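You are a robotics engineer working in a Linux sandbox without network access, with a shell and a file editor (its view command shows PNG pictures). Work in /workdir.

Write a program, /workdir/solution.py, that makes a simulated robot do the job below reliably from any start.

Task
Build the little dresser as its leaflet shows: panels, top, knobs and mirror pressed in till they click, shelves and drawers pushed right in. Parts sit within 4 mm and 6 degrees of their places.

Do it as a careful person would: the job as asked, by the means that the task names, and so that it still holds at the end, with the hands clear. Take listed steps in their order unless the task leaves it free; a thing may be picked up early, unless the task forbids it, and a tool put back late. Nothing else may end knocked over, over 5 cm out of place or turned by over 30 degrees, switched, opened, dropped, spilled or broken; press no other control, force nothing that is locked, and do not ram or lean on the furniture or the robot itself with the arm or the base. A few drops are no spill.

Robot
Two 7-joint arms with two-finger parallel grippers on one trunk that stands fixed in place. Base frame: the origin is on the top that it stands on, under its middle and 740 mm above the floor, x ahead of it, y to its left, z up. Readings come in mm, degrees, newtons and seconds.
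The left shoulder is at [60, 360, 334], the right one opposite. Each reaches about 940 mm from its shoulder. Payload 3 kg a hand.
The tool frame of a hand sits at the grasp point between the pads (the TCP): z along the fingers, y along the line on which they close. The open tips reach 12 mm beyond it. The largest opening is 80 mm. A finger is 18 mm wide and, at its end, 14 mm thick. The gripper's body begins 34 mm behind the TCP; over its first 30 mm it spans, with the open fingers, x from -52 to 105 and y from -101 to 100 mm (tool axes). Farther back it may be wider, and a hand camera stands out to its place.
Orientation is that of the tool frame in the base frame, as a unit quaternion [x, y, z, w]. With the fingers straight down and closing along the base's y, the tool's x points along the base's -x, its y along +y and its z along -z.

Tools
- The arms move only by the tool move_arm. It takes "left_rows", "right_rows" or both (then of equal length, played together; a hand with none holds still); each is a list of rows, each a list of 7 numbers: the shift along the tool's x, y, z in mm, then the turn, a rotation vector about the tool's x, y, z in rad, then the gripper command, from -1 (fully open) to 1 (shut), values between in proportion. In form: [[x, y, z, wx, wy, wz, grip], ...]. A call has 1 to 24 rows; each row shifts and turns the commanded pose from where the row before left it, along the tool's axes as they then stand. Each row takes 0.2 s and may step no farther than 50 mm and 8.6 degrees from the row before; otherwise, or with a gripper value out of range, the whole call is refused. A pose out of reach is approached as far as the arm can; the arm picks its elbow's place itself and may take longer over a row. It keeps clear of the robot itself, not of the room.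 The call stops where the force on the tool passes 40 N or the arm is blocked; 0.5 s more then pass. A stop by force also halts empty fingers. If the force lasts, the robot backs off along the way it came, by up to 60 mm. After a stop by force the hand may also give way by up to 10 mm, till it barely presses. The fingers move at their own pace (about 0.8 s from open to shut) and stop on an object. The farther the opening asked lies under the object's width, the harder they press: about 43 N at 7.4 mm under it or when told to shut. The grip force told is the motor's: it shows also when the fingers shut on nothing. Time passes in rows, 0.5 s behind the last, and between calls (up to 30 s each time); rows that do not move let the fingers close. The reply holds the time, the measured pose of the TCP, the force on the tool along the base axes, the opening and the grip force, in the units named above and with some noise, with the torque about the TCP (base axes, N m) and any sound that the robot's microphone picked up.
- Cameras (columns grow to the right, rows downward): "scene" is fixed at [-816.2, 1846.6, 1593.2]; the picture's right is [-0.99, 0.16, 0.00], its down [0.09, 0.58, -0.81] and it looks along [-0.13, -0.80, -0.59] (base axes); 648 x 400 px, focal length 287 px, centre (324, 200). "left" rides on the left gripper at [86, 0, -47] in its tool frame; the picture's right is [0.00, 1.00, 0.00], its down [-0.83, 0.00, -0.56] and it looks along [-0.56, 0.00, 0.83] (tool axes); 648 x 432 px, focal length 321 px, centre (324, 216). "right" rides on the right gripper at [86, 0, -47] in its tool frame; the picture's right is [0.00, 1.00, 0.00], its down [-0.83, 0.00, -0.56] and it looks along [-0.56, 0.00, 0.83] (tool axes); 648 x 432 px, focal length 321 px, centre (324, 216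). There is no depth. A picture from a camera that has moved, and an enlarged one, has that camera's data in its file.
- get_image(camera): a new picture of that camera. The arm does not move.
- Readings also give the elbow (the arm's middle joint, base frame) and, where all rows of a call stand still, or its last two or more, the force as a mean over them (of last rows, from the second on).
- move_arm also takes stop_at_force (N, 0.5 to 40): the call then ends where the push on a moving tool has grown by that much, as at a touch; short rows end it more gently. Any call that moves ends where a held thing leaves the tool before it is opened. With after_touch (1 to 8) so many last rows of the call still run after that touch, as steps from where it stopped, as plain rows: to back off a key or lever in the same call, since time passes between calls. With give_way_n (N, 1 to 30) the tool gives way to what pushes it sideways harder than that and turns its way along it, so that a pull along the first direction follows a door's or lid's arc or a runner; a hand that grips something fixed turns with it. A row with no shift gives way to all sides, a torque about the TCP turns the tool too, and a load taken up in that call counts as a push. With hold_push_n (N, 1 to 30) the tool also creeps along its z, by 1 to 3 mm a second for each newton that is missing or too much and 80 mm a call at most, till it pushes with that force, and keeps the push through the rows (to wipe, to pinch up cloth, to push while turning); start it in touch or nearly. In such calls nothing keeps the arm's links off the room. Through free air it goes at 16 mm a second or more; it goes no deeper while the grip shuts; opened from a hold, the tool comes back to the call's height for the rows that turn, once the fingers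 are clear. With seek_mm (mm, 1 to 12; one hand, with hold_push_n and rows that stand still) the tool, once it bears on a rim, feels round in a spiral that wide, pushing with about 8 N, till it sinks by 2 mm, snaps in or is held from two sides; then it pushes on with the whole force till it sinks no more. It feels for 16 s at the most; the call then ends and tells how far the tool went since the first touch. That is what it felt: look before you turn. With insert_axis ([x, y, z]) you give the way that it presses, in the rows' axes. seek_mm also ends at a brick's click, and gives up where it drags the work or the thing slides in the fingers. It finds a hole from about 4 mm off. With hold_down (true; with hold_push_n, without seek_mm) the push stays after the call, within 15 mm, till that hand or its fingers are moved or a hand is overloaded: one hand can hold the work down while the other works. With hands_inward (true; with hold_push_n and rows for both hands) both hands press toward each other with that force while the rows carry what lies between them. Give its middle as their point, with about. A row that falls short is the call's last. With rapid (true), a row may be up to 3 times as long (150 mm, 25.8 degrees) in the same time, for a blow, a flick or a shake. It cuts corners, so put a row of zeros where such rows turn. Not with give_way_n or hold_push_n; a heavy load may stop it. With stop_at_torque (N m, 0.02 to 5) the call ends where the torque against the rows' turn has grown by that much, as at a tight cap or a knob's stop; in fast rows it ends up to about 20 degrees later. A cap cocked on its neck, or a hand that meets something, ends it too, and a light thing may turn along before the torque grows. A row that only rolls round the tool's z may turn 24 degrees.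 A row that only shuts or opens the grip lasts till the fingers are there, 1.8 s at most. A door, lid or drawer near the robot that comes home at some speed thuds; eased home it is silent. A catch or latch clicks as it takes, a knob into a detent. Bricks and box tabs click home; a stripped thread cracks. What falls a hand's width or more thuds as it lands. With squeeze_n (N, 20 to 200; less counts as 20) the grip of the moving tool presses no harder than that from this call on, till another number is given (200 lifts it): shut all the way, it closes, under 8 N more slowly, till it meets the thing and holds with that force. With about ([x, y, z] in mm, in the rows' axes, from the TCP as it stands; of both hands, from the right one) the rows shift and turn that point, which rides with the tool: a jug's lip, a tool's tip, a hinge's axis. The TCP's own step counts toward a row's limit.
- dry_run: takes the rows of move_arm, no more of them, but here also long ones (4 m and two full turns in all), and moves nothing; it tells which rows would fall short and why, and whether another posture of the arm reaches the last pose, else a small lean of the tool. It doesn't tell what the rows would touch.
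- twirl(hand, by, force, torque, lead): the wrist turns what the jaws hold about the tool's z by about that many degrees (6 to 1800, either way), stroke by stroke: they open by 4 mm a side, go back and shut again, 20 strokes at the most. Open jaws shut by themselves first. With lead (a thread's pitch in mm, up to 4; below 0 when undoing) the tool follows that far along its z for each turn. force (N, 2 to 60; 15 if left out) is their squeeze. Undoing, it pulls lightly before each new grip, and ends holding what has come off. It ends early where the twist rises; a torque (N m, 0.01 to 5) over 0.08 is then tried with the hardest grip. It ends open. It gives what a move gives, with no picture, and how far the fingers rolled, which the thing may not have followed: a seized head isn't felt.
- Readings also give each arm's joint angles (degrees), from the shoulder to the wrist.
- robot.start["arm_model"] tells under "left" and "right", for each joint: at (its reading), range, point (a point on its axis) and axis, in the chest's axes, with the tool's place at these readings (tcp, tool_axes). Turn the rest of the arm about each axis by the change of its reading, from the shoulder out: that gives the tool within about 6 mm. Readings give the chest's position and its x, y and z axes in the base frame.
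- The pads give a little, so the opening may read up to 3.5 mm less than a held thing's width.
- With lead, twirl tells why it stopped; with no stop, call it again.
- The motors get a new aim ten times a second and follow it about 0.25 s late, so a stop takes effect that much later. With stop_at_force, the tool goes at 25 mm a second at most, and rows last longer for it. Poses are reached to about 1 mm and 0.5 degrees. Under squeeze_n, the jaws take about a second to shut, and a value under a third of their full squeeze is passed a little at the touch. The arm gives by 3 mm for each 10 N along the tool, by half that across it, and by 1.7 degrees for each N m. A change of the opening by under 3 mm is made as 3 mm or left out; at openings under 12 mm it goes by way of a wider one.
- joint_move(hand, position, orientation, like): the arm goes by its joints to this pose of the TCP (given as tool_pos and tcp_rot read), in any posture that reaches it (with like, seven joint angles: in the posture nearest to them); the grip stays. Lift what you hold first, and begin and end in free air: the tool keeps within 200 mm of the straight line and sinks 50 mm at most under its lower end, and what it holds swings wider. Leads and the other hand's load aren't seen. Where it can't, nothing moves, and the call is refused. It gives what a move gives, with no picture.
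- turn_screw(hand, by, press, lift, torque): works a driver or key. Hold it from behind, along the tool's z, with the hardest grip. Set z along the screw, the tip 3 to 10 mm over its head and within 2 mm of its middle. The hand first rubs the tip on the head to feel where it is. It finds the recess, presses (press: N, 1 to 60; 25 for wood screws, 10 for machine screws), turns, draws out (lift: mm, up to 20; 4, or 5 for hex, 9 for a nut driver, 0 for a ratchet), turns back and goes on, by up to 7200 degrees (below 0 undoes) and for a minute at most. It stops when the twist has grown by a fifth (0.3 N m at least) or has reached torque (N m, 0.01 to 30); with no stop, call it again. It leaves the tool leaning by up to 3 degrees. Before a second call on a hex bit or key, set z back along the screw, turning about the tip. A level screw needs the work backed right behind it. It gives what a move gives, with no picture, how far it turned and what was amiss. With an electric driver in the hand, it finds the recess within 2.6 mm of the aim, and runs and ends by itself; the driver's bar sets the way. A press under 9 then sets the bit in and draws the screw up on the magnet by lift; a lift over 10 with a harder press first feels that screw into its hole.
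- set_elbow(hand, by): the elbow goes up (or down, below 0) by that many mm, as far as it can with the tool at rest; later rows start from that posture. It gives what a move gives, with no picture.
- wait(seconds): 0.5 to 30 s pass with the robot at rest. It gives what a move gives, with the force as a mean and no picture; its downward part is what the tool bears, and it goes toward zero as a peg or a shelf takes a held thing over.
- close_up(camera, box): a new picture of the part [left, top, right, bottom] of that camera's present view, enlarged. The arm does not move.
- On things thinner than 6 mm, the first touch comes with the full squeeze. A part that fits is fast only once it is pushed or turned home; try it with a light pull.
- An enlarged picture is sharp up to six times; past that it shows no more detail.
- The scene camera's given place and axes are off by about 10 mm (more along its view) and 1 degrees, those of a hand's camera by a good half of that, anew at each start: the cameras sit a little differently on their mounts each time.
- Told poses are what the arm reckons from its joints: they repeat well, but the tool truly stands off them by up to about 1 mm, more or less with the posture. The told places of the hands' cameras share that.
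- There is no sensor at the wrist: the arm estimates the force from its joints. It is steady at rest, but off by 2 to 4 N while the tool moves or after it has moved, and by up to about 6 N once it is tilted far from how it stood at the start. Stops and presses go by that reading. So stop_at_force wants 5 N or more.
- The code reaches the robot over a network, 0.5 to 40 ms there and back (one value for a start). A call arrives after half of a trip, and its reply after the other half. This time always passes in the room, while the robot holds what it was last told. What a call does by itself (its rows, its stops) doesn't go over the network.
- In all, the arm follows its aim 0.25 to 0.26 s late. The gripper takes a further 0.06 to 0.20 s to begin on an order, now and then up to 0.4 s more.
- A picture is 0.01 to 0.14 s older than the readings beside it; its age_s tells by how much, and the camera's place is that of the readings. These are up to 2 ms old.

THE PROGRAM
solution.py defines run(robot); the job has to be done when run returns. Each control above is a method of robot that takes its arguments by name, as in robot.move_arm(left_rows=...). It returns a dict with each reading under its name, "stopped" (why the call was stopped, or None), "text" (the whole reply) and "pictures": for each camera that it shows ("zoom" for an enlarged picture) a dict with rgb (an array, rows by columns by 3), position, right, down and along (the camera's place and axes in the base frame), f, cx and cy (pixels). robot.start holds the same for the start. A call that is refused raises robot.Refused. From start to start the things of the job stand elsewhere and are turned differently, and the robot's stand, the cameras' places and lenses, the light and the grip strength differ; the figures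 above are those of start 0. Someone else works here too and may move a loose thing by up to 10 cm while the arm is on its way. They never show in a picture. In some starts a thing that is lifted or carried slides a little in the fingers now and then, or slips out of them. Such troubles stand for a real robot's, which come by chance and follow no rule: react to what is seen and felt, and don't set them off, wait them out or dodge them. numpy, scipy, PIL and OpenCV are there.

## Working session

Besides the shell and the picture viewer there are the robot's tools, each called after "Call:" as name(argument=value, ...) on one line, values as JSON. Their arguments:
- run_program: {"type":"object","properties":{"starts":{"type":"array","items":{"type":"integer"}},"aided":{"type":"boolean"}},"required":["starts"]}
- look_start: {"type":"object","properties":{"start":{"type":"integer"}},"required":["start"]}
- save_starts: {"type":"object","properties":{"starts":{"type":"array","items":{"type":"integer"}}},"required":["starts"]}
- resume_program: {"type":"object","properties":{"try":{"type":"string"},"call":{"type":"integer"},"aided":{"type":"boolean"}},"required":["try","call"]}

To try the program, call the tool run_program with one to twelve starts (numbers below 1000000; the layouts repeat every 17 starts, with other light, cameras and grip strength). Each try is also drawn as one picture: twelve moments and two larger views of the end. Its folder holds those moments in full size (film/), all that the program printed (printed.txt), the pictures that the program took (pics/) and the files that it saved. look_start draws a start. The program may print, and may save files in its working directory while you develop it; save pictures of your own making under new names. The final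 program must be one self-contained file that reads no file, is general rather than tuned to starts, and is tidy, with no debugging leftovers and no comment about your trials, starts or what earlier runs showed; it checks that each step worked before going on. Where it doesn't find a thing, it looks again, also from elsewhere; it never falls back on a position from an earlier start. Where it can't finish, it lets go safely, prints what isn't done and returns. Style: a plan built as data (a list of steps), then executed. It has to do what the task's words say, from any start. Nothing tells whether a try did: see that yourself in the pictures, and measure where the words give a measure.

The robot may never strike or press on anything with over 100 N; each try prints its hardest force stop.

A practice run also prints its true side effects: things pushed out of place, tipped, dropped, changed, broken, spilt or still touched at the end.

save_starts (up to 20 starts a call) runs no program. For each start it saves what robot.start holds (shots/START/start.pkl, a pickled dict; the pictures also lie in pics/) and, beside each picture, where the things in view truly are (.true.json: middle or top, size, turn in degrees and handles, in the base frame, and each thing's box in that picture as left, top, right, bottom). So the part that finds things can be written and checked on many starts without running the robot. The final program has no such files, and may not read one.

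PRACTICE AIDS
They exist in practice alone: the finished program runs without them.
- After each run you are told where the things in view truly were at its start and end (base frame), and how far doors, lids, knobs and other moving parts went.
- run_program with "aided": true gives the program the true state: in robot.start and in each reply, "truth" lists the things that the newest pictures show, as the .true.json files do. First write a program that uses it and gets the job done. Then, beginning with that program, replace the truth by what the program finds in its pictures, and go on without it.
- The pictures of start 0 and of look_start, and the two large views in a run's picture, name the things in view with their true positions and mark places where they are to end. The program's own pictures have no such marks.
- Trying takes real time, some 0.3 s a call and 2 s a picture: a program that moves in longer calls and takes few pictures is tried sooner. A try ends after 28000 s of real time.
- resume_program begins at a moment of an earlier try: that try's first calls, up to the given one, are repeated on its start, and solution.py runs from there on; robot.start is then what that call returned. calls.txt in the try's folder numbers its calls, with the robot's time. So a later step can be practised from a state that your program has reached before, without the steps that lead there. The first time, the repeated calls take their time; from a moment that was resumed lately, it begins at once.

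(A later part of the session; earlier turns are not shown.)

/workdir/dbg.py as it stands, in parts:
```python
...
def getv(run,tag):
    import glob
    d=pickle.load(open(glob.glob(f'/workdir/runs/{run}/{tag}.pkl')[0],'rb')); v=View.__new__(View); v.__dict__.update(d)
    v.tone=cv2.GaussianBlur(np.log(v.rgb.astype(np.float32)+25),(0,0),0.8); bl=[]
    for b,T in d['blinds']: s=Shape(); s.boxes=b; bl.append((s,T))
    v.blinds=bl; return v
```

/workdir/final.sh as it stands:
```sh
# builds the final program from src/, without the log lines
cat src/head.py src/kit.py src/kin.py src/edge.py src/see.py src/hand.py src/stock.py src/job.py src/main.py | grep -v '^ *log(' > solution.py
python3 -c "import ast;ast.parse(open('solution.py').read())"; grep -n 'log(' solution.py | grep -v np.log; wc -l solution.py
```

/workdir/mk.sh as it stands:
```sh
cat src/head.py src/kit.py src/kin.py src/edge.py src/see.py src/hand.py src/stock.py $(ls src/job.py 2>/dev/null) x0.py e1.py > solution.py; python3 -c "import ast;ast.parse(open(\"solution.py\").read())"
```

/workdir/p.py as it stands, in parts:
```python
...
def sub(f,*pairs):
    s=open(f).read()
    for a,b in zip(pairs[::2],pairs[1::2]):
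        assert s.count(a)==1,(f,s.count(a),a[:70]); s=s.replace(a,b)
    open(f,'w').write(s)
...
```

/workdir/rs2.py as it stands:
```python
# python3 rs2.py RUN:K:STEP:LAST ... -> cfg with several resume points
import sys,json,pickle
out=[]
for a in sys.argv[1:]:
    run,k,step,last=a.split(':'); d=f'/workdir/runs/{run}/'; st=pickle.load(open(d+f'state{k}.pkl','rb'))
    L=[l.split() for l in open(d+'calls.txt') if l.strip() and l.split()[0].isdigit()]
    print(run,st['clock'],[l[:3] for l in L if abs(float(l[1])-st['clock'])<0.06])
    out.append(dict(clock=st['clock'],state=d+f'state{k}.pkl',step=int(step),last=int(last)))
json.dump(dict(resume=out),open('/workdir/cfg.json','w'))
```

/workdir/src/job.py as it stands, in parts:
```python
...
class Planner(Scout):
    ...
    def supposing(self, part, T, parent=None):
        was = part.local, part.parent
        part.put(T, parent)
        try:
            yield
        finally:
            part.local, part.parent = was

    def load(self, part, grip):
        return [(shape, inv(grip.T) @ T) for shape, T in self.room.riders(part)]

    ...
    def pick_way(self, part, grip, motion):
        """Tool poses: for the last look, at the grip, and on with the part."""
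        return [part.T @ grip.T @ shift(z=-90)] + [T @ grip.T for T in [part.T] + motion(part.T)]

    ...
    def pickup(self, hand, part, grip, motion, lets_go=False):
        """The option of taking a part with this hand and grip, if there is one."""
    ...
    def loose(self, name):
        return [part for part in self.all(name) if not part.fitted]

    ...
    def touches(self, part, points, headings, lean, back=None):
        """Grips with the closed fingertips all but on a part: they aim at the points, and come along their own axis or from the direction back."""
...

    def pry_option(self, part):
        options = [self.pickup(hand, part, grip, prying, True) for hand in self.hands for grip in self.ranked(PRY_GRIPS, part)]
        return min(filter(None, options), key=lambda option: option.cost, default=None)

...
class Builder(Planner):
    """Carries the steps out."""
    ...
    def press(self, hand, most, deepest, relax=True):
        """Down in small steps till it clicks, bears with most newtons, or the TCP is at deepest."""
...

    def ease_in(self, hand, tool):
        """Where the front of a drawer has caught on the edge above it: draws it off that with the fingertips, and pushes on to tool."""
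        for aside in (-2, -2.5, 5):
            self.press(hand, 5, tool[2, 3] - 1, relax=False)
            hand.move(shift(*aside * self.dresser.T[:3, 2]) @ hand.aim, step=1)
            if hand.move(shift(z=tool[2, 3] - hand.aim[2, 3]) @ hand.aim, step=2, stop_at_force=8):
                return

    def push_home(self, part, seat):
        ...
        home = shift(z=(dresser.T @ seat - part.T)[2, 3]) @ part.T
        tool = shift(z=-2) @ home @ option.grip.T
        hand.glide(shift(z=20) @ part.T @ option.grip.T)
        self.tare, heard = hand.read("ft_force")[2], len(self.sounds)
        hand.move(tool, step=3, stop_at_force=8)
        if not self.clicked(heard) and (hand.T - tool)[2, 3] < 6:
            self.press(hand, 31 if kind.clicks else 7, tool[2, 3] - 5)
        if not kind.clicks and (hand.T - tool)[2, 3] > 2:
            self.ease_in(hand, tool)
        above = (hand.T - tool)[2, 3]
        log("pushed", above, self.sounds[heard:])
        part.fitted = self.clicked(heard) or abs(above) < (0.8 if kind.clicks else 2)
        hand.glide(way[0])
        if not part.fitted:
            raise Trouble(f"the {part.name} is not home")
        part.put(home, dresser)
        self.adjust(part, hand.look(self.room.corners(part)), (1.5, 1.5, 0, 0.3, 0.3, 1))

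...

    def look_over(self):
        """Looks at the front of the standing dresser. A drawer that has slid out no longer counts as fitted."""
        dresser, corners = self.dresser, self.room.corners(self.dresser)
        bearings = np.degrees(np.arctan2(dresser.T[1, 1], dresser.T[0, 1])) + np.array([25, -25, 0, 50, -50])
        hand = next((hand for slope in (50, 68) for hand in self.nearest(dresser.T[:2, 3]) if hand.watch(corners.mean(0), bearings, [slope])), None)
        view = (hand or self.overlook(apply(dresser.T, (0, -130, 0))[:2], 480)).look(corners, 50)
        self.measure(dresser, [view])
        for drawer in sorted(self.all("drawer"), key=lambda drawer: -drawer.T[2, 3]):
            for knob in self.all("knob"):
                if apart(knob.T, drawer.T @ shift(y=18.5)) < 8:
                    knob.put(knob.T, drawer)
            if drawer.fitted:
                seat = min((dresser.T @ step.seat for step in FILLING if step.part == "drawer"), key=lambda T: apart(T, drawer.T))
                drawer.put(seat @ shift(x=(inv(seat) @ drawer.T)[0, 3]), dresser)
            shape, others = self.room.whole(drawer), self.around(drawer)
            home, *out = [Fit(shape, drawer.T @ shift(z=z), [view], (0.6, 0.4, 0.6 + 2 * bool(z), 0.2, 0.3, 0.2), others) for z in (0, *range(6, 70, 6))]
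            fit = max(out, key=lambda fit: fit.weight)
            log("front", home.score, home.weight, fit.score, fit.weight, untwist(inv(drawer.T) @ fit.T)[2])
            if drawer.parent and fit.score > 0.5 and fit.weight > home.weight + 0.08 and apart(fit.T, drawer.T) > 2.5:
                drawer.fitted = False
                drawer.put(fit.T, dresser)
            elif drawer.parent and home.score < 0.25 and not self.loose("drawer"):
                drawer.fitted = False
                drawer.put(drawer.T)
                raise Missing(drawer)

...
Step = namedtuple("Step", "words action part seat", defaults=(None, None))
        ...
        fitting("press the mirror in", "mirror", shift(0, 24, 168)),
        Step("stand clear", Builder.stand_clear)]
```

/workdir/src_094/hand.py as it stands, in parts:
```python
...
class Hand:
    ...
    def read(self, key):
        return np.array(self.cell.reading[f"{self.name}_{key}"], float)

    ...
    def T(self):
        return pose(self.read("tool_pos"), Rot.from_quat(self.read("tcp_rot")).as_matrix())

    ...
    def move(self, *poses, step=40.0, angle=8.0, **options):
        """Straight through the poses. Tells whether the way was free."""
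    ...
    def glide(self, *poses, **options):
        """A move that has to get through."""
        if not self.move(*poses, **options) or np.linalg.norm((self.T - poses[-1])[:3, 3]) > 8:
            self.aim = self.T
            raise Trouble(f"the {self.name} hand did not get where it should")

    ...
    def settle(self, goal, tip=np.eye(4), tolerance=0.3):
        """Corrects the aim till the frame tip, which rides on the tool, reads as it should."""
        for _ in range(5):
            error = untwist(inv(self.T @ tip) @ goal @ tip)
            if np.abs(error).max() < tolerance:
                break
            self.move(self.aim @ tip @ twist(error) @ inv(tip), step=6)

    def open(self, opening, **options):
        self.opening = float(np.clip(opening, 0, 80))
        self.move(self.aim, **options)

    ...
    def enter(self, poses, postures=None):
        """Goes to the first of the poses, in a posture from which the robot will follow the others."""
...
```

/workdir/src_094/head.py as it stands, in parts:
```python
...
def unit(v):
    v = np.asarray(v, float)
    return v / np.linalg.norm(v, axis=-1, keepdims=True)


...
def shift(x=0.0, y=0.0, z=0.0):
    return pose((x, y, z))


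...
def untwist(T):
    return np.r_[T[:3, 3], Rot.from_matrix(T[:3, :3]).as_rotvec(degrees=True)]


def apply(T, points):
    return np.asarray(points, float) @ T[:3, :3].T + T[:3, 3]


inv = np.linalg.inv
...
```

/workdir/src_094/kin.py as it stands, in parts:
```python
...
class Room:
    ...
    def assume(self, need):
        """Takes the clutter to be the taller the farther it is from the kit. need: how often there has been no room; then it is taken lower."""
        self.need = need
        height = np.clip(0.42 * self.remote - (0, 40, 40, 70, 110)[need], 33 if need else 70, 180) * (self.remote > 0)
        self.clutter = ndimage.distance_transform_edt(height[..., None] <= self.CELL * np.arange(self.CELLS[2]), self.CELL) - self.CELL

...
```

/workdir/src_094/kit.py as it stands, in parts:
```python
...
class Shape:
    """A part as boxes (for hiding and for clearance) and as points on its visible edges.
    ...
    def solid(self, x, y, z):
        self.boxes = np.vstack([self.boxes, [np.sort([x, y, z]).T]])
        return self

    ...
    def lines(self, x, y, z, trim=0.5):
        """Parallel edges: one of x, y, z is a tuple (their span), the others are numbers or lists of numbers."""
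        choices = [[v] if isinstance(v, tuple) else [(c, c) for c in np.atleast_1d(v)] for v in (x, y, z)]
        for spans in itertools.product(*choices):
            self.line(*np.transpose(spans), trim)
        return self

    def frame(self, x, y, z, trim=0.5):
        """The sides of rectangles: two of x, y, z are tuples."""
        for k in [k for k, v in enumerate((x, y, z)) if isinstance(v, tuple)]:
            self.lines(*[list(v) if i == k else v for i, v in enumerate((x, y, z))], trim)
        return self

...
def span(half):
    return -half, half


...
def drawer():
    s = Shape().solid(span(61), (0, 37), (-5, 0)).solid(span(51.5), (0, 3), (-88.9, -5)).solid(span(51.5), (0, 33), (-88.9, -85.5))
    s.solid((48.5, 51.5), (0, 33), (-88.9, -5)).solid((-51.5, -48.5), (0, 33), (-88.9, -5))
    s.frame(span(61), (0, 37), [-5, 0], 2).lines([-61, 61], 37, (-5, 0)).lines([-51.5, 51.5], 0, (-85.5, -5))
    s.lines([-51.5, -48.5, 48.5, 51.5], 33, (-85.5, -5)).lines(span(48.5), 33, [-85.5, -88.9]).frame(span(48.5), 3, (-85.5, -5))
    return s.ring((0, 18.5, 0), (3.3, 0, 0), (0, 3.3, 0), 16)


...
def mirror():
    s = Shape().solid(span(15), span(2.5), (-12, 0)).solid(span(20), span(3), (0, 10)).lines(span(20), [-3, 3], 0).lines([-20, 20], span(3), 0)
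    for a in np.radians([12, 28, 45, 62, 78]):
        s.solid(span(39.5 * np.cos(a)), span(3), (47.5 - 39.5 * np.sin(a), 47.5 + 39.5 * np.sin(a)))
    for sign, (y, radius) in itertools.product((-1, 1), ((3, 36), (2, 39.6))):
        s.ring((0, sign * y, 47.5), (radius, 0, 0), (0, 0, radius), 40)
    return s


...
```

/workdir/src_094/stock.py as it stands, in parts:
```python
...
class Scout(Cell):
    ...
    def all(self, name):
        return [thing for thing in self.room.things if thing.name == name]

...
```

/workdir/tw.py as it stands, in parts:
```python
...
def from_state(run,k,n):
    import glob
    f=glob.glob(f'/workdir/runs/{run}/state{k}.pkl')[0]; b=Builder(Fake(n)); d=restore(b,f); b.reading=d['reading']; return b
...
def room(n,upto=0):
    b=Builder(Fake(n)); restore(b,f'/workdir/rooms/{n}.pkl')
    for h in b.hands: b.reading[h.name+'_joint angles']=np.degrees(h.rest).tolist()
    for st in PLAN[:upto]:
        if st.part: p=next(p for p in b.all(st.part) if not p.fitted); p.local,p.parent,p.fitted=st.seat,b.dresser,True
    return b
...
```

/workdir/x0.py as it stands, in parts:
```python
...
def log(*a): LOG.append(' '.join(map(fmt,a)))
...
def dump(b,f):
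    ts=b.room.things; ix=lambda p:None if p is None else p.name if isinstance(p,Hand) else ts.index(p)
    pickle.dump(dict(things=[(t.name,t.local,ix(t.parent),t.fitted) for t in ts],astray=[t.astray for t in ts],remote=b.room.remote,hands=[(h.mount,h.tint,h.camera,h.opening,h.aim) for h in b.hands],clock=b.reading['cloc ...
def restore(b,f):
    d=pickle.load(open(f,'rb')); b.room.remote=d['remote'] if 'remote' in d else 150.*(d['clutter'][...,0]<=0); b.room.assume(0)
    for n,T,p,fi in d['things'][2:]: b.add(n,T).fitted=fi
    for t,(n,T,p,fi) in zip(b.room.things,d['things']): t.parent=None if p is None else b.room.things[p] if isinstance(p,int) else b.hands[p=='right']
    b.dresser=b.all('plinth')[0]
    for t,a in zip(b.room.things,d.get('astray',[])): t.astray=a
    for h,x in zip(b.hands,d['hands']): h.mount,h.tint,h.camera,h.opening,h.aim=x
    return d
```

```bash
cd /workdir && cat src/hand.py src/kin.py
```

```text
# ---------------------------------------------------------------- moving a hand

def skin_balls(bodies, spacing, radius=0.0):
    points = np.vstack([np.empty((0, 3))] + [apply(T, shape.skin(spacing)) for shape, T in bodies])
    points = points[np.unique(np.rint(1.5 * points / spacing), axis=0, return_index=True)[1]] if radius else points
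    return np.c_[points, np.full(len(points), radius)]


class Hand:
    """One arm with its gripper and its camera."""

    def __init__(self, cell, name):
        self.cell, self.robot, self.room, self.name = cell, cell.robot, cell.room, name
        start = cell.reading
        self.arm = Arm(start["arm_model"][name], start["chest position"], start["chest axes"])
        self.aim, self.opening, self.mount = self.T, 80.0, np.eye(4)
        self.rest = np.radians([0, -50, 0, 92, 0, 110, 0])
        self.rng, self.barred, self.busy = np.random.default_rng(1), [], False
        picture = start["pictures"].get(name) or self.robot.get_image(camera=name)["pictures"][name]
        self.lens = View(picture, told_pose(picture))
        self.camera, self.tint = inv(self.T) @ self.lens.told, None

    def read(self, key):
        return np.array(self.cell.reading[f"{self.name}_{key}"], float)

    @property
    def T(self):
        return pose(self.read("tool_pos"), Rot.from_quat(self.read("tcp_rot")).as_matrix())

    @property
    def q(self):
        return np.radians(self.read("joint angles"))

    @property
    def width(self):
        return float(self.read("grip_width"))

    @property
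    def held(self):
        return next((thing for thing in self.room.things if thing.parent is self), None)

    @property
    def other(self):
        return next(hand for hand in self.cell.hands if hand is not self)

    # -- pictures

    def look(self, points=None, border=12.0):
        """A picture: the whole, or enlarged to show the points with a border (mm) round them."""
        size, eye, zoom = self.lens.size, self.T @ self.camera @ self.mount, 1.0
        if points is not None:
            pixels = self.lens.project(points, eye)
            pad = border * self.lens.f / np.linalg.norm(points - eye[:3, 3], axis=1).min()
            low, high = np.clip([pixels.min(0) - pad, pixels.max(0) + pad], 0, size)
            zoom = min(6.0, (size / np.maximum(high - low, 1)).min())
        if zoom < 1.15:
            picture = self.robot.get_image(camera=self.name)["pictures"][self.name]
        else:
            extent = np.ceil(size[1] / zoom / 2) * np.array([2 * size[0] / size[1], 2])
            corner = np.clip((low + high - extent) // 2, 0, size - extent)
            picture = self.robot.close_up(camera=self.name, box=np.r_[corner, corner + extent].astype(int).tolist())["pictures"]["zoom"]
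        told = told_pose(picture)
        told[:3, 3] = self.T[:3, 3] - told[:3, :3] @ inv(self.camera)[:3, 3]
        blinds = [(FINGER, hand.T @ turn("z", a) @ shift(y=hand.width / 2)) for a in (0, 180) for hand in (self, self.other)]
        return View(picture, told, self.mount, blinds + [(GRIPPER, self.other.T)], self.tint)

    def overlook(self, x, y, height):
        """Brings the camera over a place on the table, looking down. Tells whether it could."""
        options = []
        for yaw, aside in itertools.product((90, 270, 0, 180), (0, 0.25)):
            eye = shift(x, y) @ turn("z", yaw) @ turn("x", 180 + np.degrees(aside)) @ shift(z=-height)
            T = eye @ inv(self.camera)
            if len(options) < 2 and self.fits([T, T], self.opening, load=self.room.riders(self), margin=25) > 0:
                options += [(cost + 8 * aside + (yaw % 180 == 0), q, T) for cost, q in self.postures([T], self.room.riders(self))[:1]]
        return self.take_up(options)

    def watch(self, target, bearings, slopes, beside=None):
        """Brings the camera to look at a point past the other arm, along one of these bearings and slopes. Tells whether it could."""
        options, load, neighbour = [], self.room.riders(self), self.neighbour(beside)
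        for bearing, slope, roll in itertools.product(bearings, slopes, (0, 90, 270)):
            T = shift(*target) @ turn("z", bearing - 90) @ turn("x", -90 - slope) @ turn("z", roll) @ shift(z=-350) @ inv(self.camera)
            sight = np.c_[apply(T @ self.camera, np.outer(range(0, 280, 30), (0, 0, 1))), np.full(10, 20)]
            if len(options) < 3 and ball_gap(sight, neighbour) > 0 and self.fits([T, T], self.opening, load=load, margin=25) > 0:
                options += [(cost + len(options), q, T) for cost, q in self.postures([T], load, beside=beside)[:1]]
        return self.take_up(options)

    def take_up(self, options):
        """Goes to the cheapest of the options (cost, posture, pose) that it can. Tells whether there was one."""
        for cost, q, T in sorted(options, key=lambda option: option[0]):
            with suppress(Unreachable):
                self.enter([T], [(cost, q)])
                return True
        return False

    # -- straight moves

    def rows(self, poses):
        steps = [inv(A) @ B for A, B in zip([self.aim] + poses, poses)]
        return [[*step[:3, 3].tolist(), *Rot.from_matrix(step[:3, :3]).as_rotvec().tolist(), 1 - self.opening / 40] for step in steps]

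    def move(self, *poses, step=40.0, angle=8.0, **options):
        """Straight through the poses. Tells whether the way was free."""
        poses = trace([self.aim, *poses], step, angle)[1:]
        for k in range(0, len(poses), 24):
            reply = self.cell.call("move_arm", **{self.name + "_rows": self.rows(poses[k:k + 24])}, **options)
            self.aim = self.T if reply["stopped"] else poses[k:k + 24][-1]
            if reply["stopped"]:
                return False
        return True

    def glide(self, *poses, **options):
        """A move that has to get through."""
        if not self.move(*poses, **options) or np.linalg.norm((self.T - poses[-1])[:3, 3]) > 8:
            self.aim = self.T
            raise Trouble(f"the {self.name} hand did not get where it should")

    def can_follow(self, poses):
        rows = self.rows(poses[::-1][::1 + len(poses) // 25][::-1])
        return "every row is in reach" in self.robot.dry_run(**{self.name + "_rows": rows})["text"]

    def settle(self, goal, tip=np.eye(4), tolerance=0.3):
        """Corrects the aim till the frame tip, which rides on the tool, reads as it should."""
        for _ in range(5):
            error = untwist(inv(self.T @ tip) @ goal @ tip)
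            if np.abs(error).max() < tolerance:
                break
            self.move(self.aim @ tip @ twist(error) @ inv(tip), step=6)

    def open(self, opening, **options):
        self.opening = float(np.clip(opening, 0, 80))
        self.move(self.aim, **options)

    # -- clearance

    def body(self, q, load):
        """The balls round the arm, from the upper arm out, and those round the hand and its load."""
        T, *links = self.arm.links(q)
        return *links, placed(T, ROUGH_BALLS), placed(T, load)

    def elbow_room(self, q, load, neighbour):
        """For postures q, the least gap between the arm's own parts, and to the balls neighbour."""
        upper, lower, wrist, hand, load = self.body(q, load)
        end = np.concatenate([wrist, hand, load], 1)
        arm, fixed = np.concatenate([upper[:, 2:], lower, wrist, hand], 1), np.vstack([MAST, self.other.arm.column])
        gaps = [ball_gap(np.concatenate([wrist, hand], 1), self.arm.column), ball_gap(end, upper), ball_gap(lower, self.arm.column) + 15,
                ball_gap(np.concatenate([hand[:, :-3], load], 1), lower) + 10, ball_gap(arm, fixed) - 12,
                ball_gap(load, np.vstack([fixed, self.arm.column])) + 20, ball_gap(np.concatenate([arm, load], 1), neighbour) - 30]
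        return np.min(gaps, 0)

    def neighbour(self, q=None):
        """The balls round the other arm and its load, in a posture or else parked."""
        other = self.other
        balls = other.body((other.rest if q is None else q)[None], skin_balls(self.room.riders(other), 40, 15))
        return np.concatenate(balls, 1)[0]

    def fits(self, poses, opening, near=(), load=(), skip=(), margin=2.0):
        """What the hand and its load have to spare along the poses: they may come right up to the things near, and keep margin from others."""
        poses, margin = trace(poses, 12, 5), margin - (0, 0.7, 1.4, 3.5, 7.5)[self.room.need]
        balls = placed(poses, np.vstack([HAND_BALLS, finger_balls(opening)]))
        far = self.room.bodies([self, *near, *skip])
        close = [(t.shape, t.T) for t in self.room.things if any(t.rides_on(n) for n in near) and not any(t.rides_on(s) for s in skip)]
        spare = min(self.room.gap(balls, far, lift=margin + 1).min() - margin, self.room.gap(balls, close, False).min() + 0.5)
        if len(load) and spare > 0:
            spare = min(spare, self.room.gap(placed(poses, skin_balls(load, 15)), far, lift=60).min() - margin / 2)
        return spare

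    def follow(self, ways, seeds, load=(), skip=(), beside=None):
        """For ways (n, k, 4, 4): which of them the arm can follow from which first postures, and at what cost."""
        arm, which = self.arm, np.repeat(np.arange(len(ways)), seeds)
        q = self.rng.uniform(arm.lo, arm.hi, (len(which), 7))
        q[:, 0] = np.arctan2(*(ways[which, -1, :2, 3] - arm.points[0, :2]).T[::-1]) * arm.axes[0, 2] + self.rng.uniform(-1.3, 1.3, len(q))
        q[0] = self.q
        q, good = arm.solve(ways[which, -1], q, 28, 0.3)
        kept = np.flatnonzero(good)[np.unique(np.c_[which, np.rint(q / 0.2)][good], axis=0, return_index=True)[1]]
        which, way = which[kept], q[kept, None]
        for k in range(ways.shape[1])[-2::-1]:
            if len(which):
                q, good = arm.solve(ways[which, k], way[:, 0], 6)
                good &= (np.abs(q - way[:, 0]).max(1) < 0.6) & (arm.slack(q) > 4)
                which, way = which[good], np.concatenate([q[:, None], way], 1)[good]
        if not len(which):
            return []
        bodies, load, neighbour = self.room.bodies([self, *skip]), skin_balls(load, 40, 10), self.neighbour(beside)
        margin = 10 if self.room.need < 2 else 3
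        spare = [np.minimum(self.room.gap(np.concatenate(arm.links(q)[2:], 1), bodies) - 8, self.elbow_room(q, load, neighbour) - margin)
                 for q in np.array_split(way.reshape(-1, 7), 1 + way.size // 3000)]
        spare, slack, first = np.concatenate(spare).reshape(len(way), -1).min(1), arm.slack(way).min(1), way[:, 0]
        cost = 20 / (spare.clip(0, 30) + 8) + 20 / slack.clip(1, 30) + 0.15 * np.abs(first - self.q).sum(1) + 0.3 * np.abs(first[:, 2])
        return [(which[k], cost[k], first[k]) for k in np.argsort(cost) if spare[k] > 0 and slack[k] > 4]

    def postures(self, poses, load=(), skip=(), beside=None):
        """(cost, posture) for those postures at the first pose from which the arm can follow the others, best first."""
        if any(apart(T, poses[0]) < 50 and np.linalg.norm(untwist(inv(T) @ poses[0])[3:]) < 25 for T in self.barred):
            return []
        return [(cost, q) for _, cost, q in self.follow(np.array([trace(poses, 40, 10)]), 48 if self.room.need < 2 else 160, load, skip, beside)]

    def screen(self, places, way, opening, skip):
        """For a way of the tool, given in each of the frames places: the cost of following it, or infinity."""
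        ways, costs = places[:, None] @ np.array(way), np.full(len(places), np.inf)
        balls, bodies, kept = np.vstack([HAND_BALLS, finger_balls(opening)[::3]]), self.room.bodies([self, *skip]), np.arange(len(places))
        kept = kept[(np.linalg.norm(ways[:, :, :3, 3] - 300 * ways[:, :, :3, 2] - self.arm.points[0], axis=2) < 800).all(1)]
        for k in np.argsort(ways[0, :, 2, 3]):
            kept = np.concatenate([some[self.room.gap(placed(ways[some, k], balls), bodies, lift=5) > 3] for some in np.array_split(kept, 8)])
        for k, cost, _ in self.follow(ways[kept], 4, skip=skip)[::-1] if len(kept) else []:
            costs[kept[k]] = cost
        return costs

    # -- moves by the joints

    def route(self, goal, margin):
        """Postures that lead to goal, with straight and free lines in joint space between them."""
        arm, ends = self.arm, np.array([self.q, goal])
        load, bodies, neighbour = skin_balls(self.room.riders(self), 30, 8), self.room.bodies([self]), self.neighbour(self.other.q)

        def clearance(q):
            balls = np.concatenate(self.body(q, load)[1:], 1)
            spare = np.minimum(self.room.gap(balls, bodies), self.elbow_room(q, load, neighbour))
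            if self.held and self.held.name == "plinth":
                spare = np.minimum(spare, 1000 * ((arm.chain(q)[0] @ self.held.local)[:, 2, 2] - 0.88))
            return spare

        def free(a, b):
            q = np.linspace(a, b, 2 + int(np.abs(b - a).max() / 0.035))
            eased = at_ends - 3 + 60 * np.abs(q[:, None] - ends).max(2)
            return (clearance(q) >= np.minimum(margin, eased.min(1))).all()

        at_ends, T = clearance(ends), arm.chain(ends)[0]
        if free(*ends):
            return ends
        raised = [arm.solve(shift(z=z) @ T, ends)[0] for z in (60, 140, 250)]
        blends = self.rng.uniform(size=(400, 7))
        blends = blends * raised[2][0] + (1 - blends) * raised[2][1] + self.rng.normal(size=(400, 7)) * self.rng.uniform(0.1, 1, (400, 1))
        nodes = np.vstack(raised + [blends.clip(arm.lo + 0.15, arm.hi - 0.15)])
        nodes = np.vstack([ends, nodes[(clearance(nodes) > margin) & (arm.slack(nodes) > 5)][:70]])
        length = np.linalg.norm((nodes[:, None] - nodes) * (2, 2, 1.5, 1.5, 0.7, 0.7, 0.4), axis=2) ** 1.2 + 0.5
        checked = set()
        for _ in range(250):
            distance, before = dijkstra(length, indices=1, return_predecessors=True)
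            if not np.isfinite(distance[0]):
                break
            path = [0]
            while path[-1] != 1:
                path.append(before[path[-1]])
            for a, b in zip(path, path[1:]):
                if (a, b) not in checked and not free(nodes[a], nodes[b]):
                    length[a, b] = length[b, a] = 0
                    break
                checked.add((a, b))
            else:
                return nodes[path]
        return None

    def travel(self, goal):
        """Through free air to a posture, in hops so short that the robot takes them straight. Tells whether it got there."""
        for margin in (30, 30, 18, 10):
            route = self.route(goal, margin)
            if route is not None and all(self.hop(q) for a, b in zip(route, route[1:]) for q in
                                         np.linspace(a, b, 2 + int(np.abs(b - a) @ (1, 1, 1, 1, 0.5, 0.5, 0.1) / 1.3))[1:]):
                return True
            self.other.park()
        return False

    def hop(self, q):
        """To a posture nearby: by the joints or, where the robot will not do that, by rows along the same way."""
        poses = list(self.arm.chain(np.linspace(self.q, q, 9))[0][1:])
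        try:
            reply = self.cell.call("joint_move", hand=self.name, position=poses[-1][:3, 3].tolist(),
                                   orientation=Rot.from_matrix(poses[-1][:3, :3]).as_quat().tolist(), like=np.degrees(q).tolist())
            self.aim = self.T if reply["stopped"] else poses[-1]
        except self.robot.Refused:
            if not self.can_follow(poses):
                return False
            self.glide(*poses)
            return np.abs(self.q - q).max() < 0.4
        if reply["stopped"]:
            raise (Trouble if "left the tool" in reply["stopped"] else Bumped)(f"the {self.name} arm was stopped on its way")
        return True

    @contextmanager
    def keeping_still(self):
        """Meanwhile this arm does not make way for the other."""
        was, self.busy = self.busy, True
        try:
            yield
        finally:
            self.busy = was

    def park(self):
        """Raises the arm out of the way. Tells whether it is there."""
        if np.abs(self.q - self.rest)[:6].max() < 0.3:
            return True
        if self.busy:
            return False
        with self.keeping_still():
            return self.travel(np.r_[self.rest[:6], self.q[6]])

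    def enter(self, poses, postures=None):
        """Goes to the first of the poses, in a posture from which the robot will follow the others."""
        for _, q in (postures or self.postures(poses, self.room.riders(self)))[:3]:
            if ball_gap(np.concatenate(self.body(q[None], np.empty((0, 4))), 1), self.neighbour(self.other.q))[0] < 150:
                self.other.park()
            try:
                if self.travel(q) and self.move(poses[0]) and (len(poses) < 2 or self.can_follow(poses[1:])):
                    return
            except Bumped:
                self.barred.append(poses[0])
                raise
        self.barred.append(poses[0])
        raise Unreachable(f"the {self.name} arm does not get there")


class Cell:
    """The robot with its two hands, its latest readings, and the room."""

    def __init__(self, robot):
        self.robot, self.reading, self.room, self.sounds = robot, robot.start, Room(), []
        self.hands = [Hand(self, name) for name in ("left", "right")]

    def call(self, control, **arguments):
        self.reading = getattr(self.robot, control)(**arguments)
        self.sounds += [line for line in self.reading["text"].splitlines() if line.startswith("heard")]
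        return self.reading


# ---------------------------------------------------------------- arms, and the room round them

class Arm:
    """Kinematics of one arm, from the screw axes that the robot tells."""

    def __init__(self, model, chest_pos, chest_axes):
        A, o = np.array(chest_axes, float).T, np.array(chest_pos, float)
        self.at = np.radians(model["at"])
        self.lo, self.hi = np.radians(model["range"]).T
        self.hi[3] = np.radians(164)
        self.points = np.array(model["point"]) @ A.T + o
        self.axes = unit(np.array(model["axis"]) @ A.T)
        self.home = pose(A @ model["tcp"] + o, Rot.from_matrix(A @ np.array(model["tool_axes"]).T).as_matrix())
        self.K = np.array([np.cross(np.eye(3), a) for a in self.axes])
        self.KK = self.K @ self.K
        self.forearm = np.sign(self.axes[4] @ (self.points[4] - self.points[3]))
        x, y, z = self.points[0]
        self.column = np.array([[x - 30, y, 30, 105]] + [[x, y, h, 70] for h in np.linspace(120, z - 50, 4)])

    def chain(self, q):
        """For postures q (n, 7): the tool poses, and the points and axes of the joints."""
        n = len(q)
        R, t = np.tile(np.eye(3), (n, 1, 1)), np.zeros((n, 3))
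        points, axes = np.empty((n, 7, 3)), np.empty((n, 7, 3))
        s, c = np.sin(q - self.at), 1 - np.cos(q - self.at)
        for j in range(7):
            points[:, j], axes[:, j] = R @ self.points[j] + t, R @ self.axes[j]
            R = R @ (np.eye(3) + s[:, j, None, None] * self.K[j] + c[:, j, None, None] * self.KK[j])
            t = points[:, j] - R @ self.points[j]
        T = np.tile(np.eye(4), (n, 1, 1))
        T[:, :3, :3], T[:, :3, 3] = R @ self.home[:3, :3], R @ self.home[:3, 3] + t
        return T, points, axes

    def solve(self, goal, q, steps=30, centre=0.0):
        """Damped least squares from the postures q to the poses goal; centre pulls off the joint limits."""
        q = np.array(q, float)
        mid, half = (self.hi + self.lo) / 2, (self.hi - self.lo) / 2
        for i in range(steps + 1):
            T, points, axes = self.chain(q)
            turn = Rot.from_matrix(goal[..., :3, :3] @ T[:, :3, :3].transpose(0, 2, 1)).as_rotvec()
            err = np.hstack([(goal[..., :3, 3] - T[:, :3, 3]) / 300, turn])
            size = np.linalg.norm(err, axis=1, keepdims=True)
            if i == steps or (not centre and size.max() < 1e-3):
                return q, size[:, 0] < 4e-3
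            J = np.concatenate([np.cross(axes, T[:, None, :3, 3] - points) / 300, axes], 2)
            inverse = np.linalg.solve(J.transpose(0, 2, 1) @ J + (1e-3 + 0.02 * size[..., None]) * np.eye(6), J.transpose(0, 2, 1))
            dq = (err[:, None] @ inverse)[:, 0]
            if centre and i < steps - 5:
                pull = -centre * ((q - mid) / half) ** 7
                dq += pull - (pull[:, None] @ J @ inverse)[:, 0]
            dq /= np.maximum(1, np.abs(dq).max(1, keepdims=True) / 0.5)
            q = np.clip(q + dq, self.lo, self.hi)

    def slack(self, q):
        """Degrees left to the nearest joint limit."""
        return np.degrees(np.minimum(q - self.lo, self.hi - q).min(-1))

    def links(self, q):
        """The tool poses, and balls (x, y, z, radius) round the upper arm, the forearm and the wrist."""
        T, p, a = self.chain(q)
        shoulder, elbow, wrist, fore = p[:, 0], p[:, 3], p[:, 4], self.forearm * a[:, 4]
        tool = lambda back: T[:, :3, 3] - back * T[:, :3, 2]
        upper = [(shoulder + k * a[:, 1], 68) for k in (-60, 60)] + [(shoulder + k * (p[:, 2] - shoulder), 65) for k in (0.35, 0.6, 0.85)]
        lower = [(elbow + k * a[:, 3], 66) for k in (-55, 55)] + [(wrist - 280 * fore, 64), (wrist - 200 * fore, 64)]
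        lower += [(wrist - k * fore + side * a[:, 5], 40) for k in (140, 75) for side in (-72, 72)]
        end = [(wrist + k * a[:, 5], 54) for k in (-72, 0, 72)] + [((wrist + tool(207)) / 2, 52), (tool(190), 50), (tool(240), 50)]
        return T, *(np.stack([np.c_[c, np.full(len(c), r)] for c, r in balls], 1) for balls in (upper, lower, end))


def finger_balls(opening):
    """Balls (x, y, z, radius) round the two fingers, in the tool's frame."""
    one = [(x, y, z, 3.5) for x in (-6.5, -2, 2, 6.5) for y in (3, 7, 11.5) for z in (9.5, 5, 0, -5) if abs(x) > 3 or y > 10 or z > 9]
    one += [(x, y, z, 6) for x in (-5, 5) for y, z in ((12, -10), (15, -16), (19, -23), (21, -30), (7, -29))]
    return np.array([(x, sign * (y + opening / 2), z, r) for x, y, z, r in one for sign in (-1, 1)])


HAND_BALLS = np.array(
    [(x, y, -43, 12) for x in (-11, 11) for y in np.linspace(-92, 92, 15)]
    + [(0, y, z, r) for y in np.linspace(-76, 76, 9) for z, r in ((-64, 31), (-86, 37))]
    + [(-42, y, z, 14) for y in (-14, 0, 14) for z in (-49, -66)]
    + [(x, y, z, 13) for x, z in ((93, -53), (100, -63), (84, -58), (90, -70)) for y in (-5, 5)]
    + [(x, 0, -60 - 0.42 * (90 - x), 11) for x in (45, 58, 71)]
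    + [(0, 0, -125, 58), (0, 0, -155, 55)] + [(x, sign * y, z, 35) for x, y, z in ((42, 42, -118), (-6, 40, -115), (0, 70, -110)) for sign in (-1, 1)])


ROUGH_BALLS = np.array([(0, y, -8, 22) for y in (-40, -14, 14, 40)] + [(0, y, -64, 38) for y in (-74, -25, 25, 74)]
                       + [(-38, 0, -58, 27), (90, 0, -61, 24), (55, 0, -75, 22), (0, 0, -135, 52), (20, 50, -118, 48), (20, -50, -118, 48)])
MAST = np.array([(-90, 0, z, 45) for z in range(40, 850, 60)] + [(-90, 0, 880, 90)])


def placed(Ts, balls):
    return np.concatenate([carried(Ts, balls[:, :3]), np.tile(balls[:, 3:], (len(Ts), 1, 1))], 2)


def ball_gap(a, b):
    """For each set of balls in a, the least distance to the balls b."""
    d = np.linalg.norm(a[..., :, None, :3] - b[..., None, :, :3], axis=-1) - a[..., :, None, 3] - b[..., None, :, 3]
    return d.min((-1, -2), initial=np.inf)


class Thing:
    """Something on the table. With a parent (another thing, or a hand) it rides along with that."""

    def __init__(self, name, shape, T=None, parent=None):
        self.name, self.shape, self.local, self.parent = name, shape, T, parent
        self.fitted = self.astray = False

    @property
    def T(self):
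        return self.local if self.parent is None else self.parent.T @ self.local

    @property
    def root(self):
        return self.parent.root if isinstance(self.parent, Thing) else self

    def rides_on(self, other):
        return other is self or other is self.parent or isinstance(self.parent, Thing) and self.parent.rides_on(other)

    def put(self, T, parent=None):
        self.local, self.parent = T if parent is None else inv(parent.T) @ T, parent


class Room:
    """What the arms have to keep clear of: the table, known things, and a distance field of unknown clutter."""

    CORNER, CELL, CELLS = np.array([0.0, -750, 0]), 5.0, (156, 400, 40)

    def __init__(self):
        self.things = [Thing("wall", Shape().solid((750, 900), span(2000), (0, 2000)), np.eye(4)),
                       Thing("side wall", Shape().solid(span(2000), (-200, 0), (0, 2000)), shift(y=-610))]
        self.clutter, self.remote, self.need = np.full(self.CELLS, 200.0), np.zeros(self.CELLS[:2]), 0

    def chart_clutter(self, views, kit):
        """Notes how far from the kit's places all lies that is neither bare table nor a known thing. Specks among the kit are sheen."""
        chart = Chart(views, self.CORNER[:2], (self.CORNER + self.CELL * np.array(self.CELLS))[:2], self.CELL, self.bodies()[2:])
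        covered = ndimage.binary_opening(np.maximum(chart.footprints("wood", (0,)), chart.footprints("wood", (10,))) < 0.1, np.ones((2, 2)))
        remote = np.min([np.hypot(chart.x - x, chart.y - y) for x, y in kit], 0)
        bulky = ndimage.binary_dilation(ndimage.binary_opening(covered, np.ones((9, 9))), iterations=7)
        self.remote = remote * (covered & (bulky | (remote > 135)))
        self.assume(0)

    def assume(self, need):
        """Takes the clutter to be the taller the farther it is from the kit. need: how often there has been no room; then it is taken lower."""
        self.need = need
        height = np.clip(0.42 * self.remote - (0, 40, 40, 70, 110)[need], 33 if need else 70, 180) * (self.remote > 0)
        self.clutter = ndimage.distance_transform_edt(height[..., None] <= self.CELL * np.arange(self.CELLS[2]), self.CELL) - self.CELL

    def is_clutter(self, points):
        """Which points lie on clutter, by the wall, or off the part of the table that is charted."""
        off = ((points < self.CORNER) | (points > self.CORNER + self.CELL * np.array(self.CELLS) - (55, 0, 0))).any(1)
        return off | (self.gap(np.c_[points, np.zeros(len(points))][:, None], [], lift=50) < 3)

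    def bodies(self, skip=()):
        """(shape, pose) of all things that do not ride on one of skip."""
        return [(t.shape, t.T) for t in self.things if not any(t.rides_on(s) for s in skip)]

    def riders(self, base):
        """(shape, pose in the frame of base) of all that rides on base, a thing or a hand."""
        back = inv(base.T)
        return [(t.shape, back @ t.T) for t in self.things if t.rides_on(base)]

    def corners(self, base):
        """The corners of the box round a thing and what is fitted to it."""
        boxes = self.whole(base).boxes
        return apply(base.T, list(itertools.product(*zip(boxes[:, 0].min(0), boxes[:, 1].max(0)))))

    def whole(self, base):
        """One shape of a thing and all that is fitted to it."""
        shape = Shape(base.shape.round)
        for part, T in self.riders(base):
            shape.add(part, T)
        return shape

    def ground(self, skip):
        """A function that tells, for points on the table, how far they lie from what stands on it."""
        x, y = np.meshgrid(*[self.CORNER[k] + self.CELL * np.arange(self.CELLS[k]) for k in (0, 1)], indexing="ij")
        spare = self.gap(np.stack([x, y, 0 * x + 8, 0 * x], -1).reshape(-1, 1, 4), self.bodies(skip), lift=50).reshape(x.shape)
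        return lambda points: ndimage.map_coordinates(spare, np.moveaxis((points - self.CORNER)[..., :2] / self.CELL, -1, 0), order=1, cval=-1)

    def gap(self, balls, bodies, floor=True, lift=0.0):
        """For each set of balls (n, m, 4), the least distance to the bodies, the clutter and the table (taken lift lower)."""
        centres, radii = balls[..., :3], balls[..., 3]
        least = np.full(radii.shape, 45.0)
        if floor:
            cell = np.rint((centres - self.CORNER) / self.CELL).astype(int)
            kept = np.clip(cell, 0, np.array(self.CELLS) - 1)
            beyond = self.CELL * np.linalg.norm(cell - kept, axis=-1)
            least = np.minimum(least, np.minimum(centres[..., 2] + lift, np.hypot(self.clutter[tuple(np.moveaxis(kept, -1, 0))], beyond)) - radii)
        for shape, T in bodies:
            local = (centres - T[:3, 3]) @ T[:3, :3]
            outside = np.maximum(shape.boxes[:, 0].min(0) - local, local - shape.boxes[:, 1].max(0)).max(-1) - radii
            near = outside < least
            if near.any():
                d = np.maximum(shape.boxes[:, 0] - local[near][:, None], local[near][:, None] - shape.boxes[:, 1])
                d = np.linalg.norm(np.maximum(d, 0), axis=2) + np.minimum(d.max(2), 0)
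                least[near] = np.minimum(least[near], d.min(1) - radii[near])
        return least.min(-1, initial=45.0)
```

```bash
cd /workdir && cat > ed.py <<'E'
from p import *
sub('src/kit.py','''    s = Shape().solid(span(15), span(2.5), (-12, 0)).solid(span(20), span(3), (0, 10)).lines(span(20), [-3, 3], 0).lines([-20, 20], span(3), 0)
''','''    s = Shape().solid(span(15), span(2.4), (-12, 0)).lines([-15, 15], [-2.4, 2.4], (-10, 0)).frame(span(15), span(2.4), -10.7)
    s.solid(span(19.3), span(2.8), (0.3, 12)).lines([-19.3, 19.3], [-2.8, 2.8], (0.3, 12)).frame(span(19.3), span(2.8), 0.3)
''')
sub('src/job.py','''    def ease_in(self, hand, tool):
        """Where the front of a drawer has caught on the edge above it: draws it off that with the fingertips, and pushes on to tool."""
        for aside in (-2, -2.5, 5):
            self.press(hand, 5, tool[2, 3] - 1, relax=False)
            hand.move(shift(*aside * self.dresser.T[:3, 2]) @ hand.aim, step=1)
''','''    def ease_in(self, hand, tool, aside):
        """Where a drawer that sits aside mm off the middle has caught on the edge above it: draws it off that with the fingertips, and pushes on to tool."""
        for way in ((-1.3 * aside, 0, -2), (-0.5 * aside, 0, -2.5), (0, 0, 5)):
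            self.press(hand, 5, tool[2, 3] - 1, relax=False)
            hand.move(shift(*self.dresser.T[:3, :3] @ way) @ hand.aim, step=1)
''',
'''            self.ease_in(hand, tool)
''','''            self.ease_in(hand, tool, (inv(dresser.T) @ part.T)[0, 3])
''',
'''    def pry_option(self, part):
''','''    def closing(self, drawer):
        """An option and its motion for pushing a drawer of the standing dresser home with the closed fingertips."""
        way = (6 - drawer.local[1, 3] - 52) * self.dresser.T[:3, 1]
        points, heading = apply(drawer.T, [(x, 18.5, 0) for x in (-28, 28)]), np.degrees(np.arctan2(way[1], way[0]))
        grips = (grip for lean in (-45, -60, -30, -72) for grip in self.touches(drawer, points, [heading], lean, -unit(way)))
        motion = lambda T: [shift(*way) @ T]
        return next(filter(None, (self.pickup(hand, drawer, grip, motion, True) for grip in grips for hand in self.hands)), None), motion

    def pry_option(self, part):
''',
'''    def look_over(self):
        """Looks at the front of the standing dresser. A drawer that has slid out no longer counts as fitted."""
''','''    def close(self, drawer):
        """Pushes a drawer that has slid out of the standing dresser back in. Tells whether a hand could."""
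        option, motion = self.closing(drawer)
        if option:
            hand, way = option.hand, self.pick_way(drawer, option.grip, motion)
            log("close", hand.name, drawer.local[:3, 3], untwist(way[1]))
            hand.open(0)
            hand.enter(way, option.postures)
            hand.glide(way[1] @ shift(z=-20), stop_at_force=10)
            hand.settle(way[1] @ shift(z=-20))
            hand.move(*[T @ inv(way[1] @ shift(z=-20)) @ hand.aim for T in way[1:]], step=2.5, stop_at_force=8)
            hand.move(way[1], step=2.5)
            hand.glide(way[0])
            drawer.fitted = True
        return bool(option)

    def look_over(self):
        """Sees that the drawers of the standing dresser are in, and pushes those in that are not, if it can."""
        self.view_front()
        for _ in range(4):
            if not any(self.close(drawer) for drawer in self.loose("drawer") if drawer.parent):
                return
            self.view_front()

    def view_front(self):
        """Looks at the front of the standing dresser. A drawer that has slid out no longer counts as fitted."""
''',
'''        Step("stand clear", Builder.stand_clear)]''','''        Step("see that the drawers are still in", Builder.look_over),
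        Step("stand clear", Builder.stand_clear)]''')
E
python3 ed.py; cat off.py | head -40; ls runs/09[45]_start*/state18.pkl | wc -l
```

```text
import pickle,time
exec(''.join(open(f'/workdir/src/{n}.py').read() for n in('head','kit','kin','edge','see','hand','stock','job'))+open('/workdir/x0.py').read()+open('/workdir/dbg.py').read())
class Fake:
    class Refused(Exception): pass
    def __init__(s,n): s.start=pickle.load(open(f'/workdir/shots/{n}/start.pkl','rb'))
exec(open('/workdir/tw.py').read())
23
```

```bash
cd /workdir && cat > t14.py <<'E'
exec(open('off.py').read())
import glob,re
for f in sorted(glob.glob('runs/09[45]_start*/state18.pkl')):
    run=f.split('/')[1]; n=int(run.split('start')[1])
    b=from_state(run,18,n%17); r=[]; t=time.time()
    for d in sorted(b.all('drawer'),key=lambda d:d.T[2,3]):
        with b.supposing(d,d.T@shift(z=6),b.dresser):
            o=None
            for need in (0,1,2):
                b.room.assume(need); o,m=b.closing(d)
                if o: break
            r.append((need,o and (o.hand.name[0],int(round(np.degrees(np.arccos(-(d.T@o.grip.T)[2,2])))))))
    print(run,untwist(b.dresser.T)[[0,1,5]].round(),r,round(time.time()-t,1),flush=True)
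E
timeout 560 python3 t14.py
```

```text
094_start138 [441.  80.  90.] [(2, None), (2, None), (0, ('l', 30))] 4.3
094_start139 [328.  63.  74.] [(2, None), (0, ('l', 45)), (0, ('l', 45))] 1.9
094_start140 [ 225.  779. -105.] [(2, None), (0, ('l', 45)), (0, ('l', 45))] 1.8
094_start141 [335. 138.  90.] [(2, None), (0, ('l', 45)), (0, ('l', 45))] 2.1
094_start142 [394. 139.  91.] [(2, None), (0, ('l', 30)), (0, ('l', 30))] 2.9
094_start143 [420.   1. -60.] [(0, ('l', 72)), (0, ('l', 45)), (0, ('l', 45))] 1.0
094_start144 [419.  42.  75.] [(2, None), (0, ('l', 30)), (0, ('l', 30))] 2.8
094_start145 [332. 101.  90.] [(2, None), (0, ('l', 45)), (0, ('l', 45))] 2.0
094_start146 [412.  80.  90.] [(2, None), (0, ('l', 30)), (0, ('l', 30))] 3.0
094_start147 [429.  82.  90.] [(2, None), (2, None), (0, ('l', 30))] 4.7
094_start148 [371.  81.  90.] [(2, None), (0, ('l', 30)), (0, ('l', 45))] 2.6
094_start149 [400.  60.  15.] [(0, ('r', 72)), (0, ('l', 45)), (0, ('l', 45))] 1.0
095_start151 [401.  82.   0.] [(0, ('l', 72)), (0, ('l', 45)), (0, ('l', 45))] 1.0
095_start152 [ 242.  659. -120.] [(2, None), (0, ('l', 45)), (0, ('l', 45))] 1.9
095_start153 [420.  41.  75.] [(2, None), (0, ('l', 30)), (0, ('l', 30))] 3.1
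095_start154 [435.  81.  90.] [(2, None), (0, ('l', 30)), (0, ('l', 30))] 3.2
095_start155 [338. 101.  90.] [(2, None), (0, ('l', 45)), (0, ('l', 45))] 2.4
095_start156 [324.  58.  59.] [(2, None), (0, ('l', 45)), (0, ('l', 45))] 2.2
095_start157 [278. 760.  90.] [(2, None), (0, ('l', 45)), (0, ('l', 45))] 2.1
095_start158 [389. 139.  92.] [(2, None), (0, ('l', 30)), (0, ('l', 30))] 3.4
095_start159 [334. 139.  90.] [(2, None), (0, ('l', 45)), (0, ('l', 45))] 2.4
095_start160 [400.  20. -90.] [(2, None), (0, ('r', 45)), (0, ('r', 45))] 2.9
095_start161 [408.  44.  75.] [(2, None), (0, ('l', 30)), (0, ('l', 30))] 3.3
```

```bash
cd /workdir && cat > t14.py <<'E'
exec(open('off.py').read())
import json
d=pickle.load(open('runs/095_start150/state11.pkl','rb')); v=getv('095_start150','v087')
W={i+2:T for i,(n,T) in enumerate(v.model)}; ts=[]
P=[T for n,T in v.model if n=='plinth'][0]
for i,(n,T,p,f) in enumerate(d['things']):
    if i>=2:
        assert n==v.model[i-2][0]
        T=W[i] if p is None else inv(W[p])@W[i]
    ts.append((n,T,p,f))
d['things']=ts; d['clock']=913.6
d['hands']=[(m,t,c,o,None) for m,t,c,o,a in d['hands']]
pickle.dump(d,open('s150.pkl','wb'))
E
timeout 100 python3 t14.py; python3 rs2.py 095_start156:18:18:99; python3 - <<'E'
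import json
c=json.load(open('/workdir/cfg.json')); c['resume'].append(dict(clock=913.6,state='/workdir/s150.pkl',step=11,last=11)); json.dump(c,open('/workdir/cfg.json','w'))
E
sed -i 's/h.mount,h.tint,h.camera,h.opening,h.aim=x$/h.mount,h.tint,h.camera,h.opening,h.aim=x; h.opening,h.aim=(h.width,h.T) if h.aim is None else (h.opening,h.aim)/' x0.py; sh mk.sh; tail -3 runs/095_start156/calls.txt
```

```text
095_start156 1786.9 [['1350', '1786.9', 's']]
1351 1789.1 s joint_move
1352 1790.4 s joint_move
1353 1792.4 s joint_move
```

Call:
resume_program(try="095_start156", call=1350)

```text
start 156: the program ran to its end; ended at 1871 s after 56 calls; force stops 1, the hardest at 40 N; side effects: none; picture: runs/096_start156/film.png
truly, at the start (base frame, mm): dresser plinth middle [233.0, 89.0, 9.0], turned -98.0 degrees; slide-in shelf middle [446.0, 232.0, 49.0], turned -4.0 degrees; slide-in shelf middle [443.0, 191.0, 49.0], turned -4.0 degrees; little drawer middle [200.0, -77.0, 19.0], turned -175.0 degrees; little drawer middle [442.0, -46.0, 19.0], turned 166.0 degrees; little drawer middle [210.0, -226.0, 19.0], turned -152.0 degrees; back panel middle [455.0, 355.0, 80.0], turned -4.0 degrees; side panel middle [452.0, 314.0, 80.0], turned -94.0 degrees; side panel middle [449.0, 273.0, 80.0], turned -94.0 degrees; dresser top middle [278.0, 278.0, 14.0], turned -78.0 degrees; drawer knob middle [423.0, -192.0, 8.0], turned -105.0 degrees; drawer knob middle [463.0, -270.0, 8.0], turned -90.0 degrees; round mirror middle [440.0, 150.0, 57.0], turned -4.0 degrees; dresser leaflet middle [641.0, -52.0, 133.0], turned -89.0 degrees; knob block middle [430.0, -230.0, 9.0], turned -90.0 degrees; panel block middle [447.0, 252.0, 10.0],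 turned -94.0 degrees
truly, at the end (base frame, mm): dresser plinth middle [322.0, 60.0, 9.0], turned 58.0 degrees; back panel middle [285.0, 83.0, 79.0], turned 58.0 degrees; side panel middle [356.0, 108.0, 79.0], turned 58.0 degrees; side panel middle [293.0, 8.0, 79.0], turned -122.0 degrees; dresser top middle [322.0, 60.0, 154.0], turned 58.0 degrees; round mirror middle [302.0, 72.0, 206.0], turned 58.0 degrees
```

Call:
resume_program(try="095_start150", call=737)

```text
start 150: the program ran to its end; ended at 945 s after 30 calls; force stops 0; side effects: none; picture: runs/097_start150/film.png
truly, at the start (base frame, mm): dresser plinth middle [397.0, 52.0, 9.0], turned 29.0 degrees; slide-in shelf middle [413.0, 264.0, 49.0], turned 0.0 degrees; slide-in shelf middle [413.0, 223.0, 49.0], turned 0.0 degrees; little drawer middle [214.0, -21.0, 19.0], turned -168.0 degrees; little drawer middle [436.0, -129.0, 19.0], turned -169.0 degrees; little drawer middle [262.0, -183.0, 19.0], turned 176.0 degrees; back panel middle [412.0, 387.0, 80.0], turned 0.0 degrees; side panel middle [412.0, 346.0, 80.0], turned -90.0 degrees; side panel middle [412.0, 305.0, 80.0], turned -90.0 degrees; dresser top middle [128.0, 184.0, 14.0], turned -25.0 degrees; drawer knob middle [487.0, -214.0, 8.0], turned 93.0 degrees; drawer knob middle [521.0, -315.0, 8.0], turned -98.0 degrees; round mirror middle [413.0, 182.0, 57.0], turned 0.0 degrees; dresser leaflet middle [640.0, -5.0, 133.0], turned -89.0 degrees; knob block middle [444.0, -241.0, 9.0], turned -101.0 degrees; panel block middle [412.0, 285.0, 10.0], turned -90.0 degrees
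truly, at the end (base frame, mm): dresser plinth middle [484.0, 30.0, 54.0], turned 76.0 degrees; slide-in shelf middle [436.0, 43.0, 57.0], turned -105.0 degrees; slide-in shelf middle [395.0, 53.0, 57.0], turned 76.0 degrees; little drawer middle [375.0, 57.0, 62.0], turned 76.0 degrees; little drawer middle [415.0, 47.0, 62.0], turned 75.0 degrees; little drawer middle [457.0, 37.0, 62.0], turned 76.0 degrees; back panel middle [416.0, 47.0, 10.0], turned 76.0 degrees; side panel middle [431.0, 105.0, 57.0], turned -104.0 degrees; side panel middle [401.0, -10.0, 57.0], turned 76.0 degrees; dresser top middle [343.0, 66.0, 54.0], turned 76.0 degrees; drawer knob middle [373.0, -259.0, 8.0], turned -149.0 degrees; drawer knob middle [487.0, -214.0, 8.0], turned 93.0 degrees; drawer knob middle [521.0, -315.0, 8.0], turned -98.0 degrees; round mirror middle [413.0, 182.0, 57.0], turned 1.0 degrees; dresser leaflet middle [640.0, -5.0, 133.0], turned -89.0 degrees; panel block middle [412.0, 284.0, 10.0], turned -89.0 degrees
```

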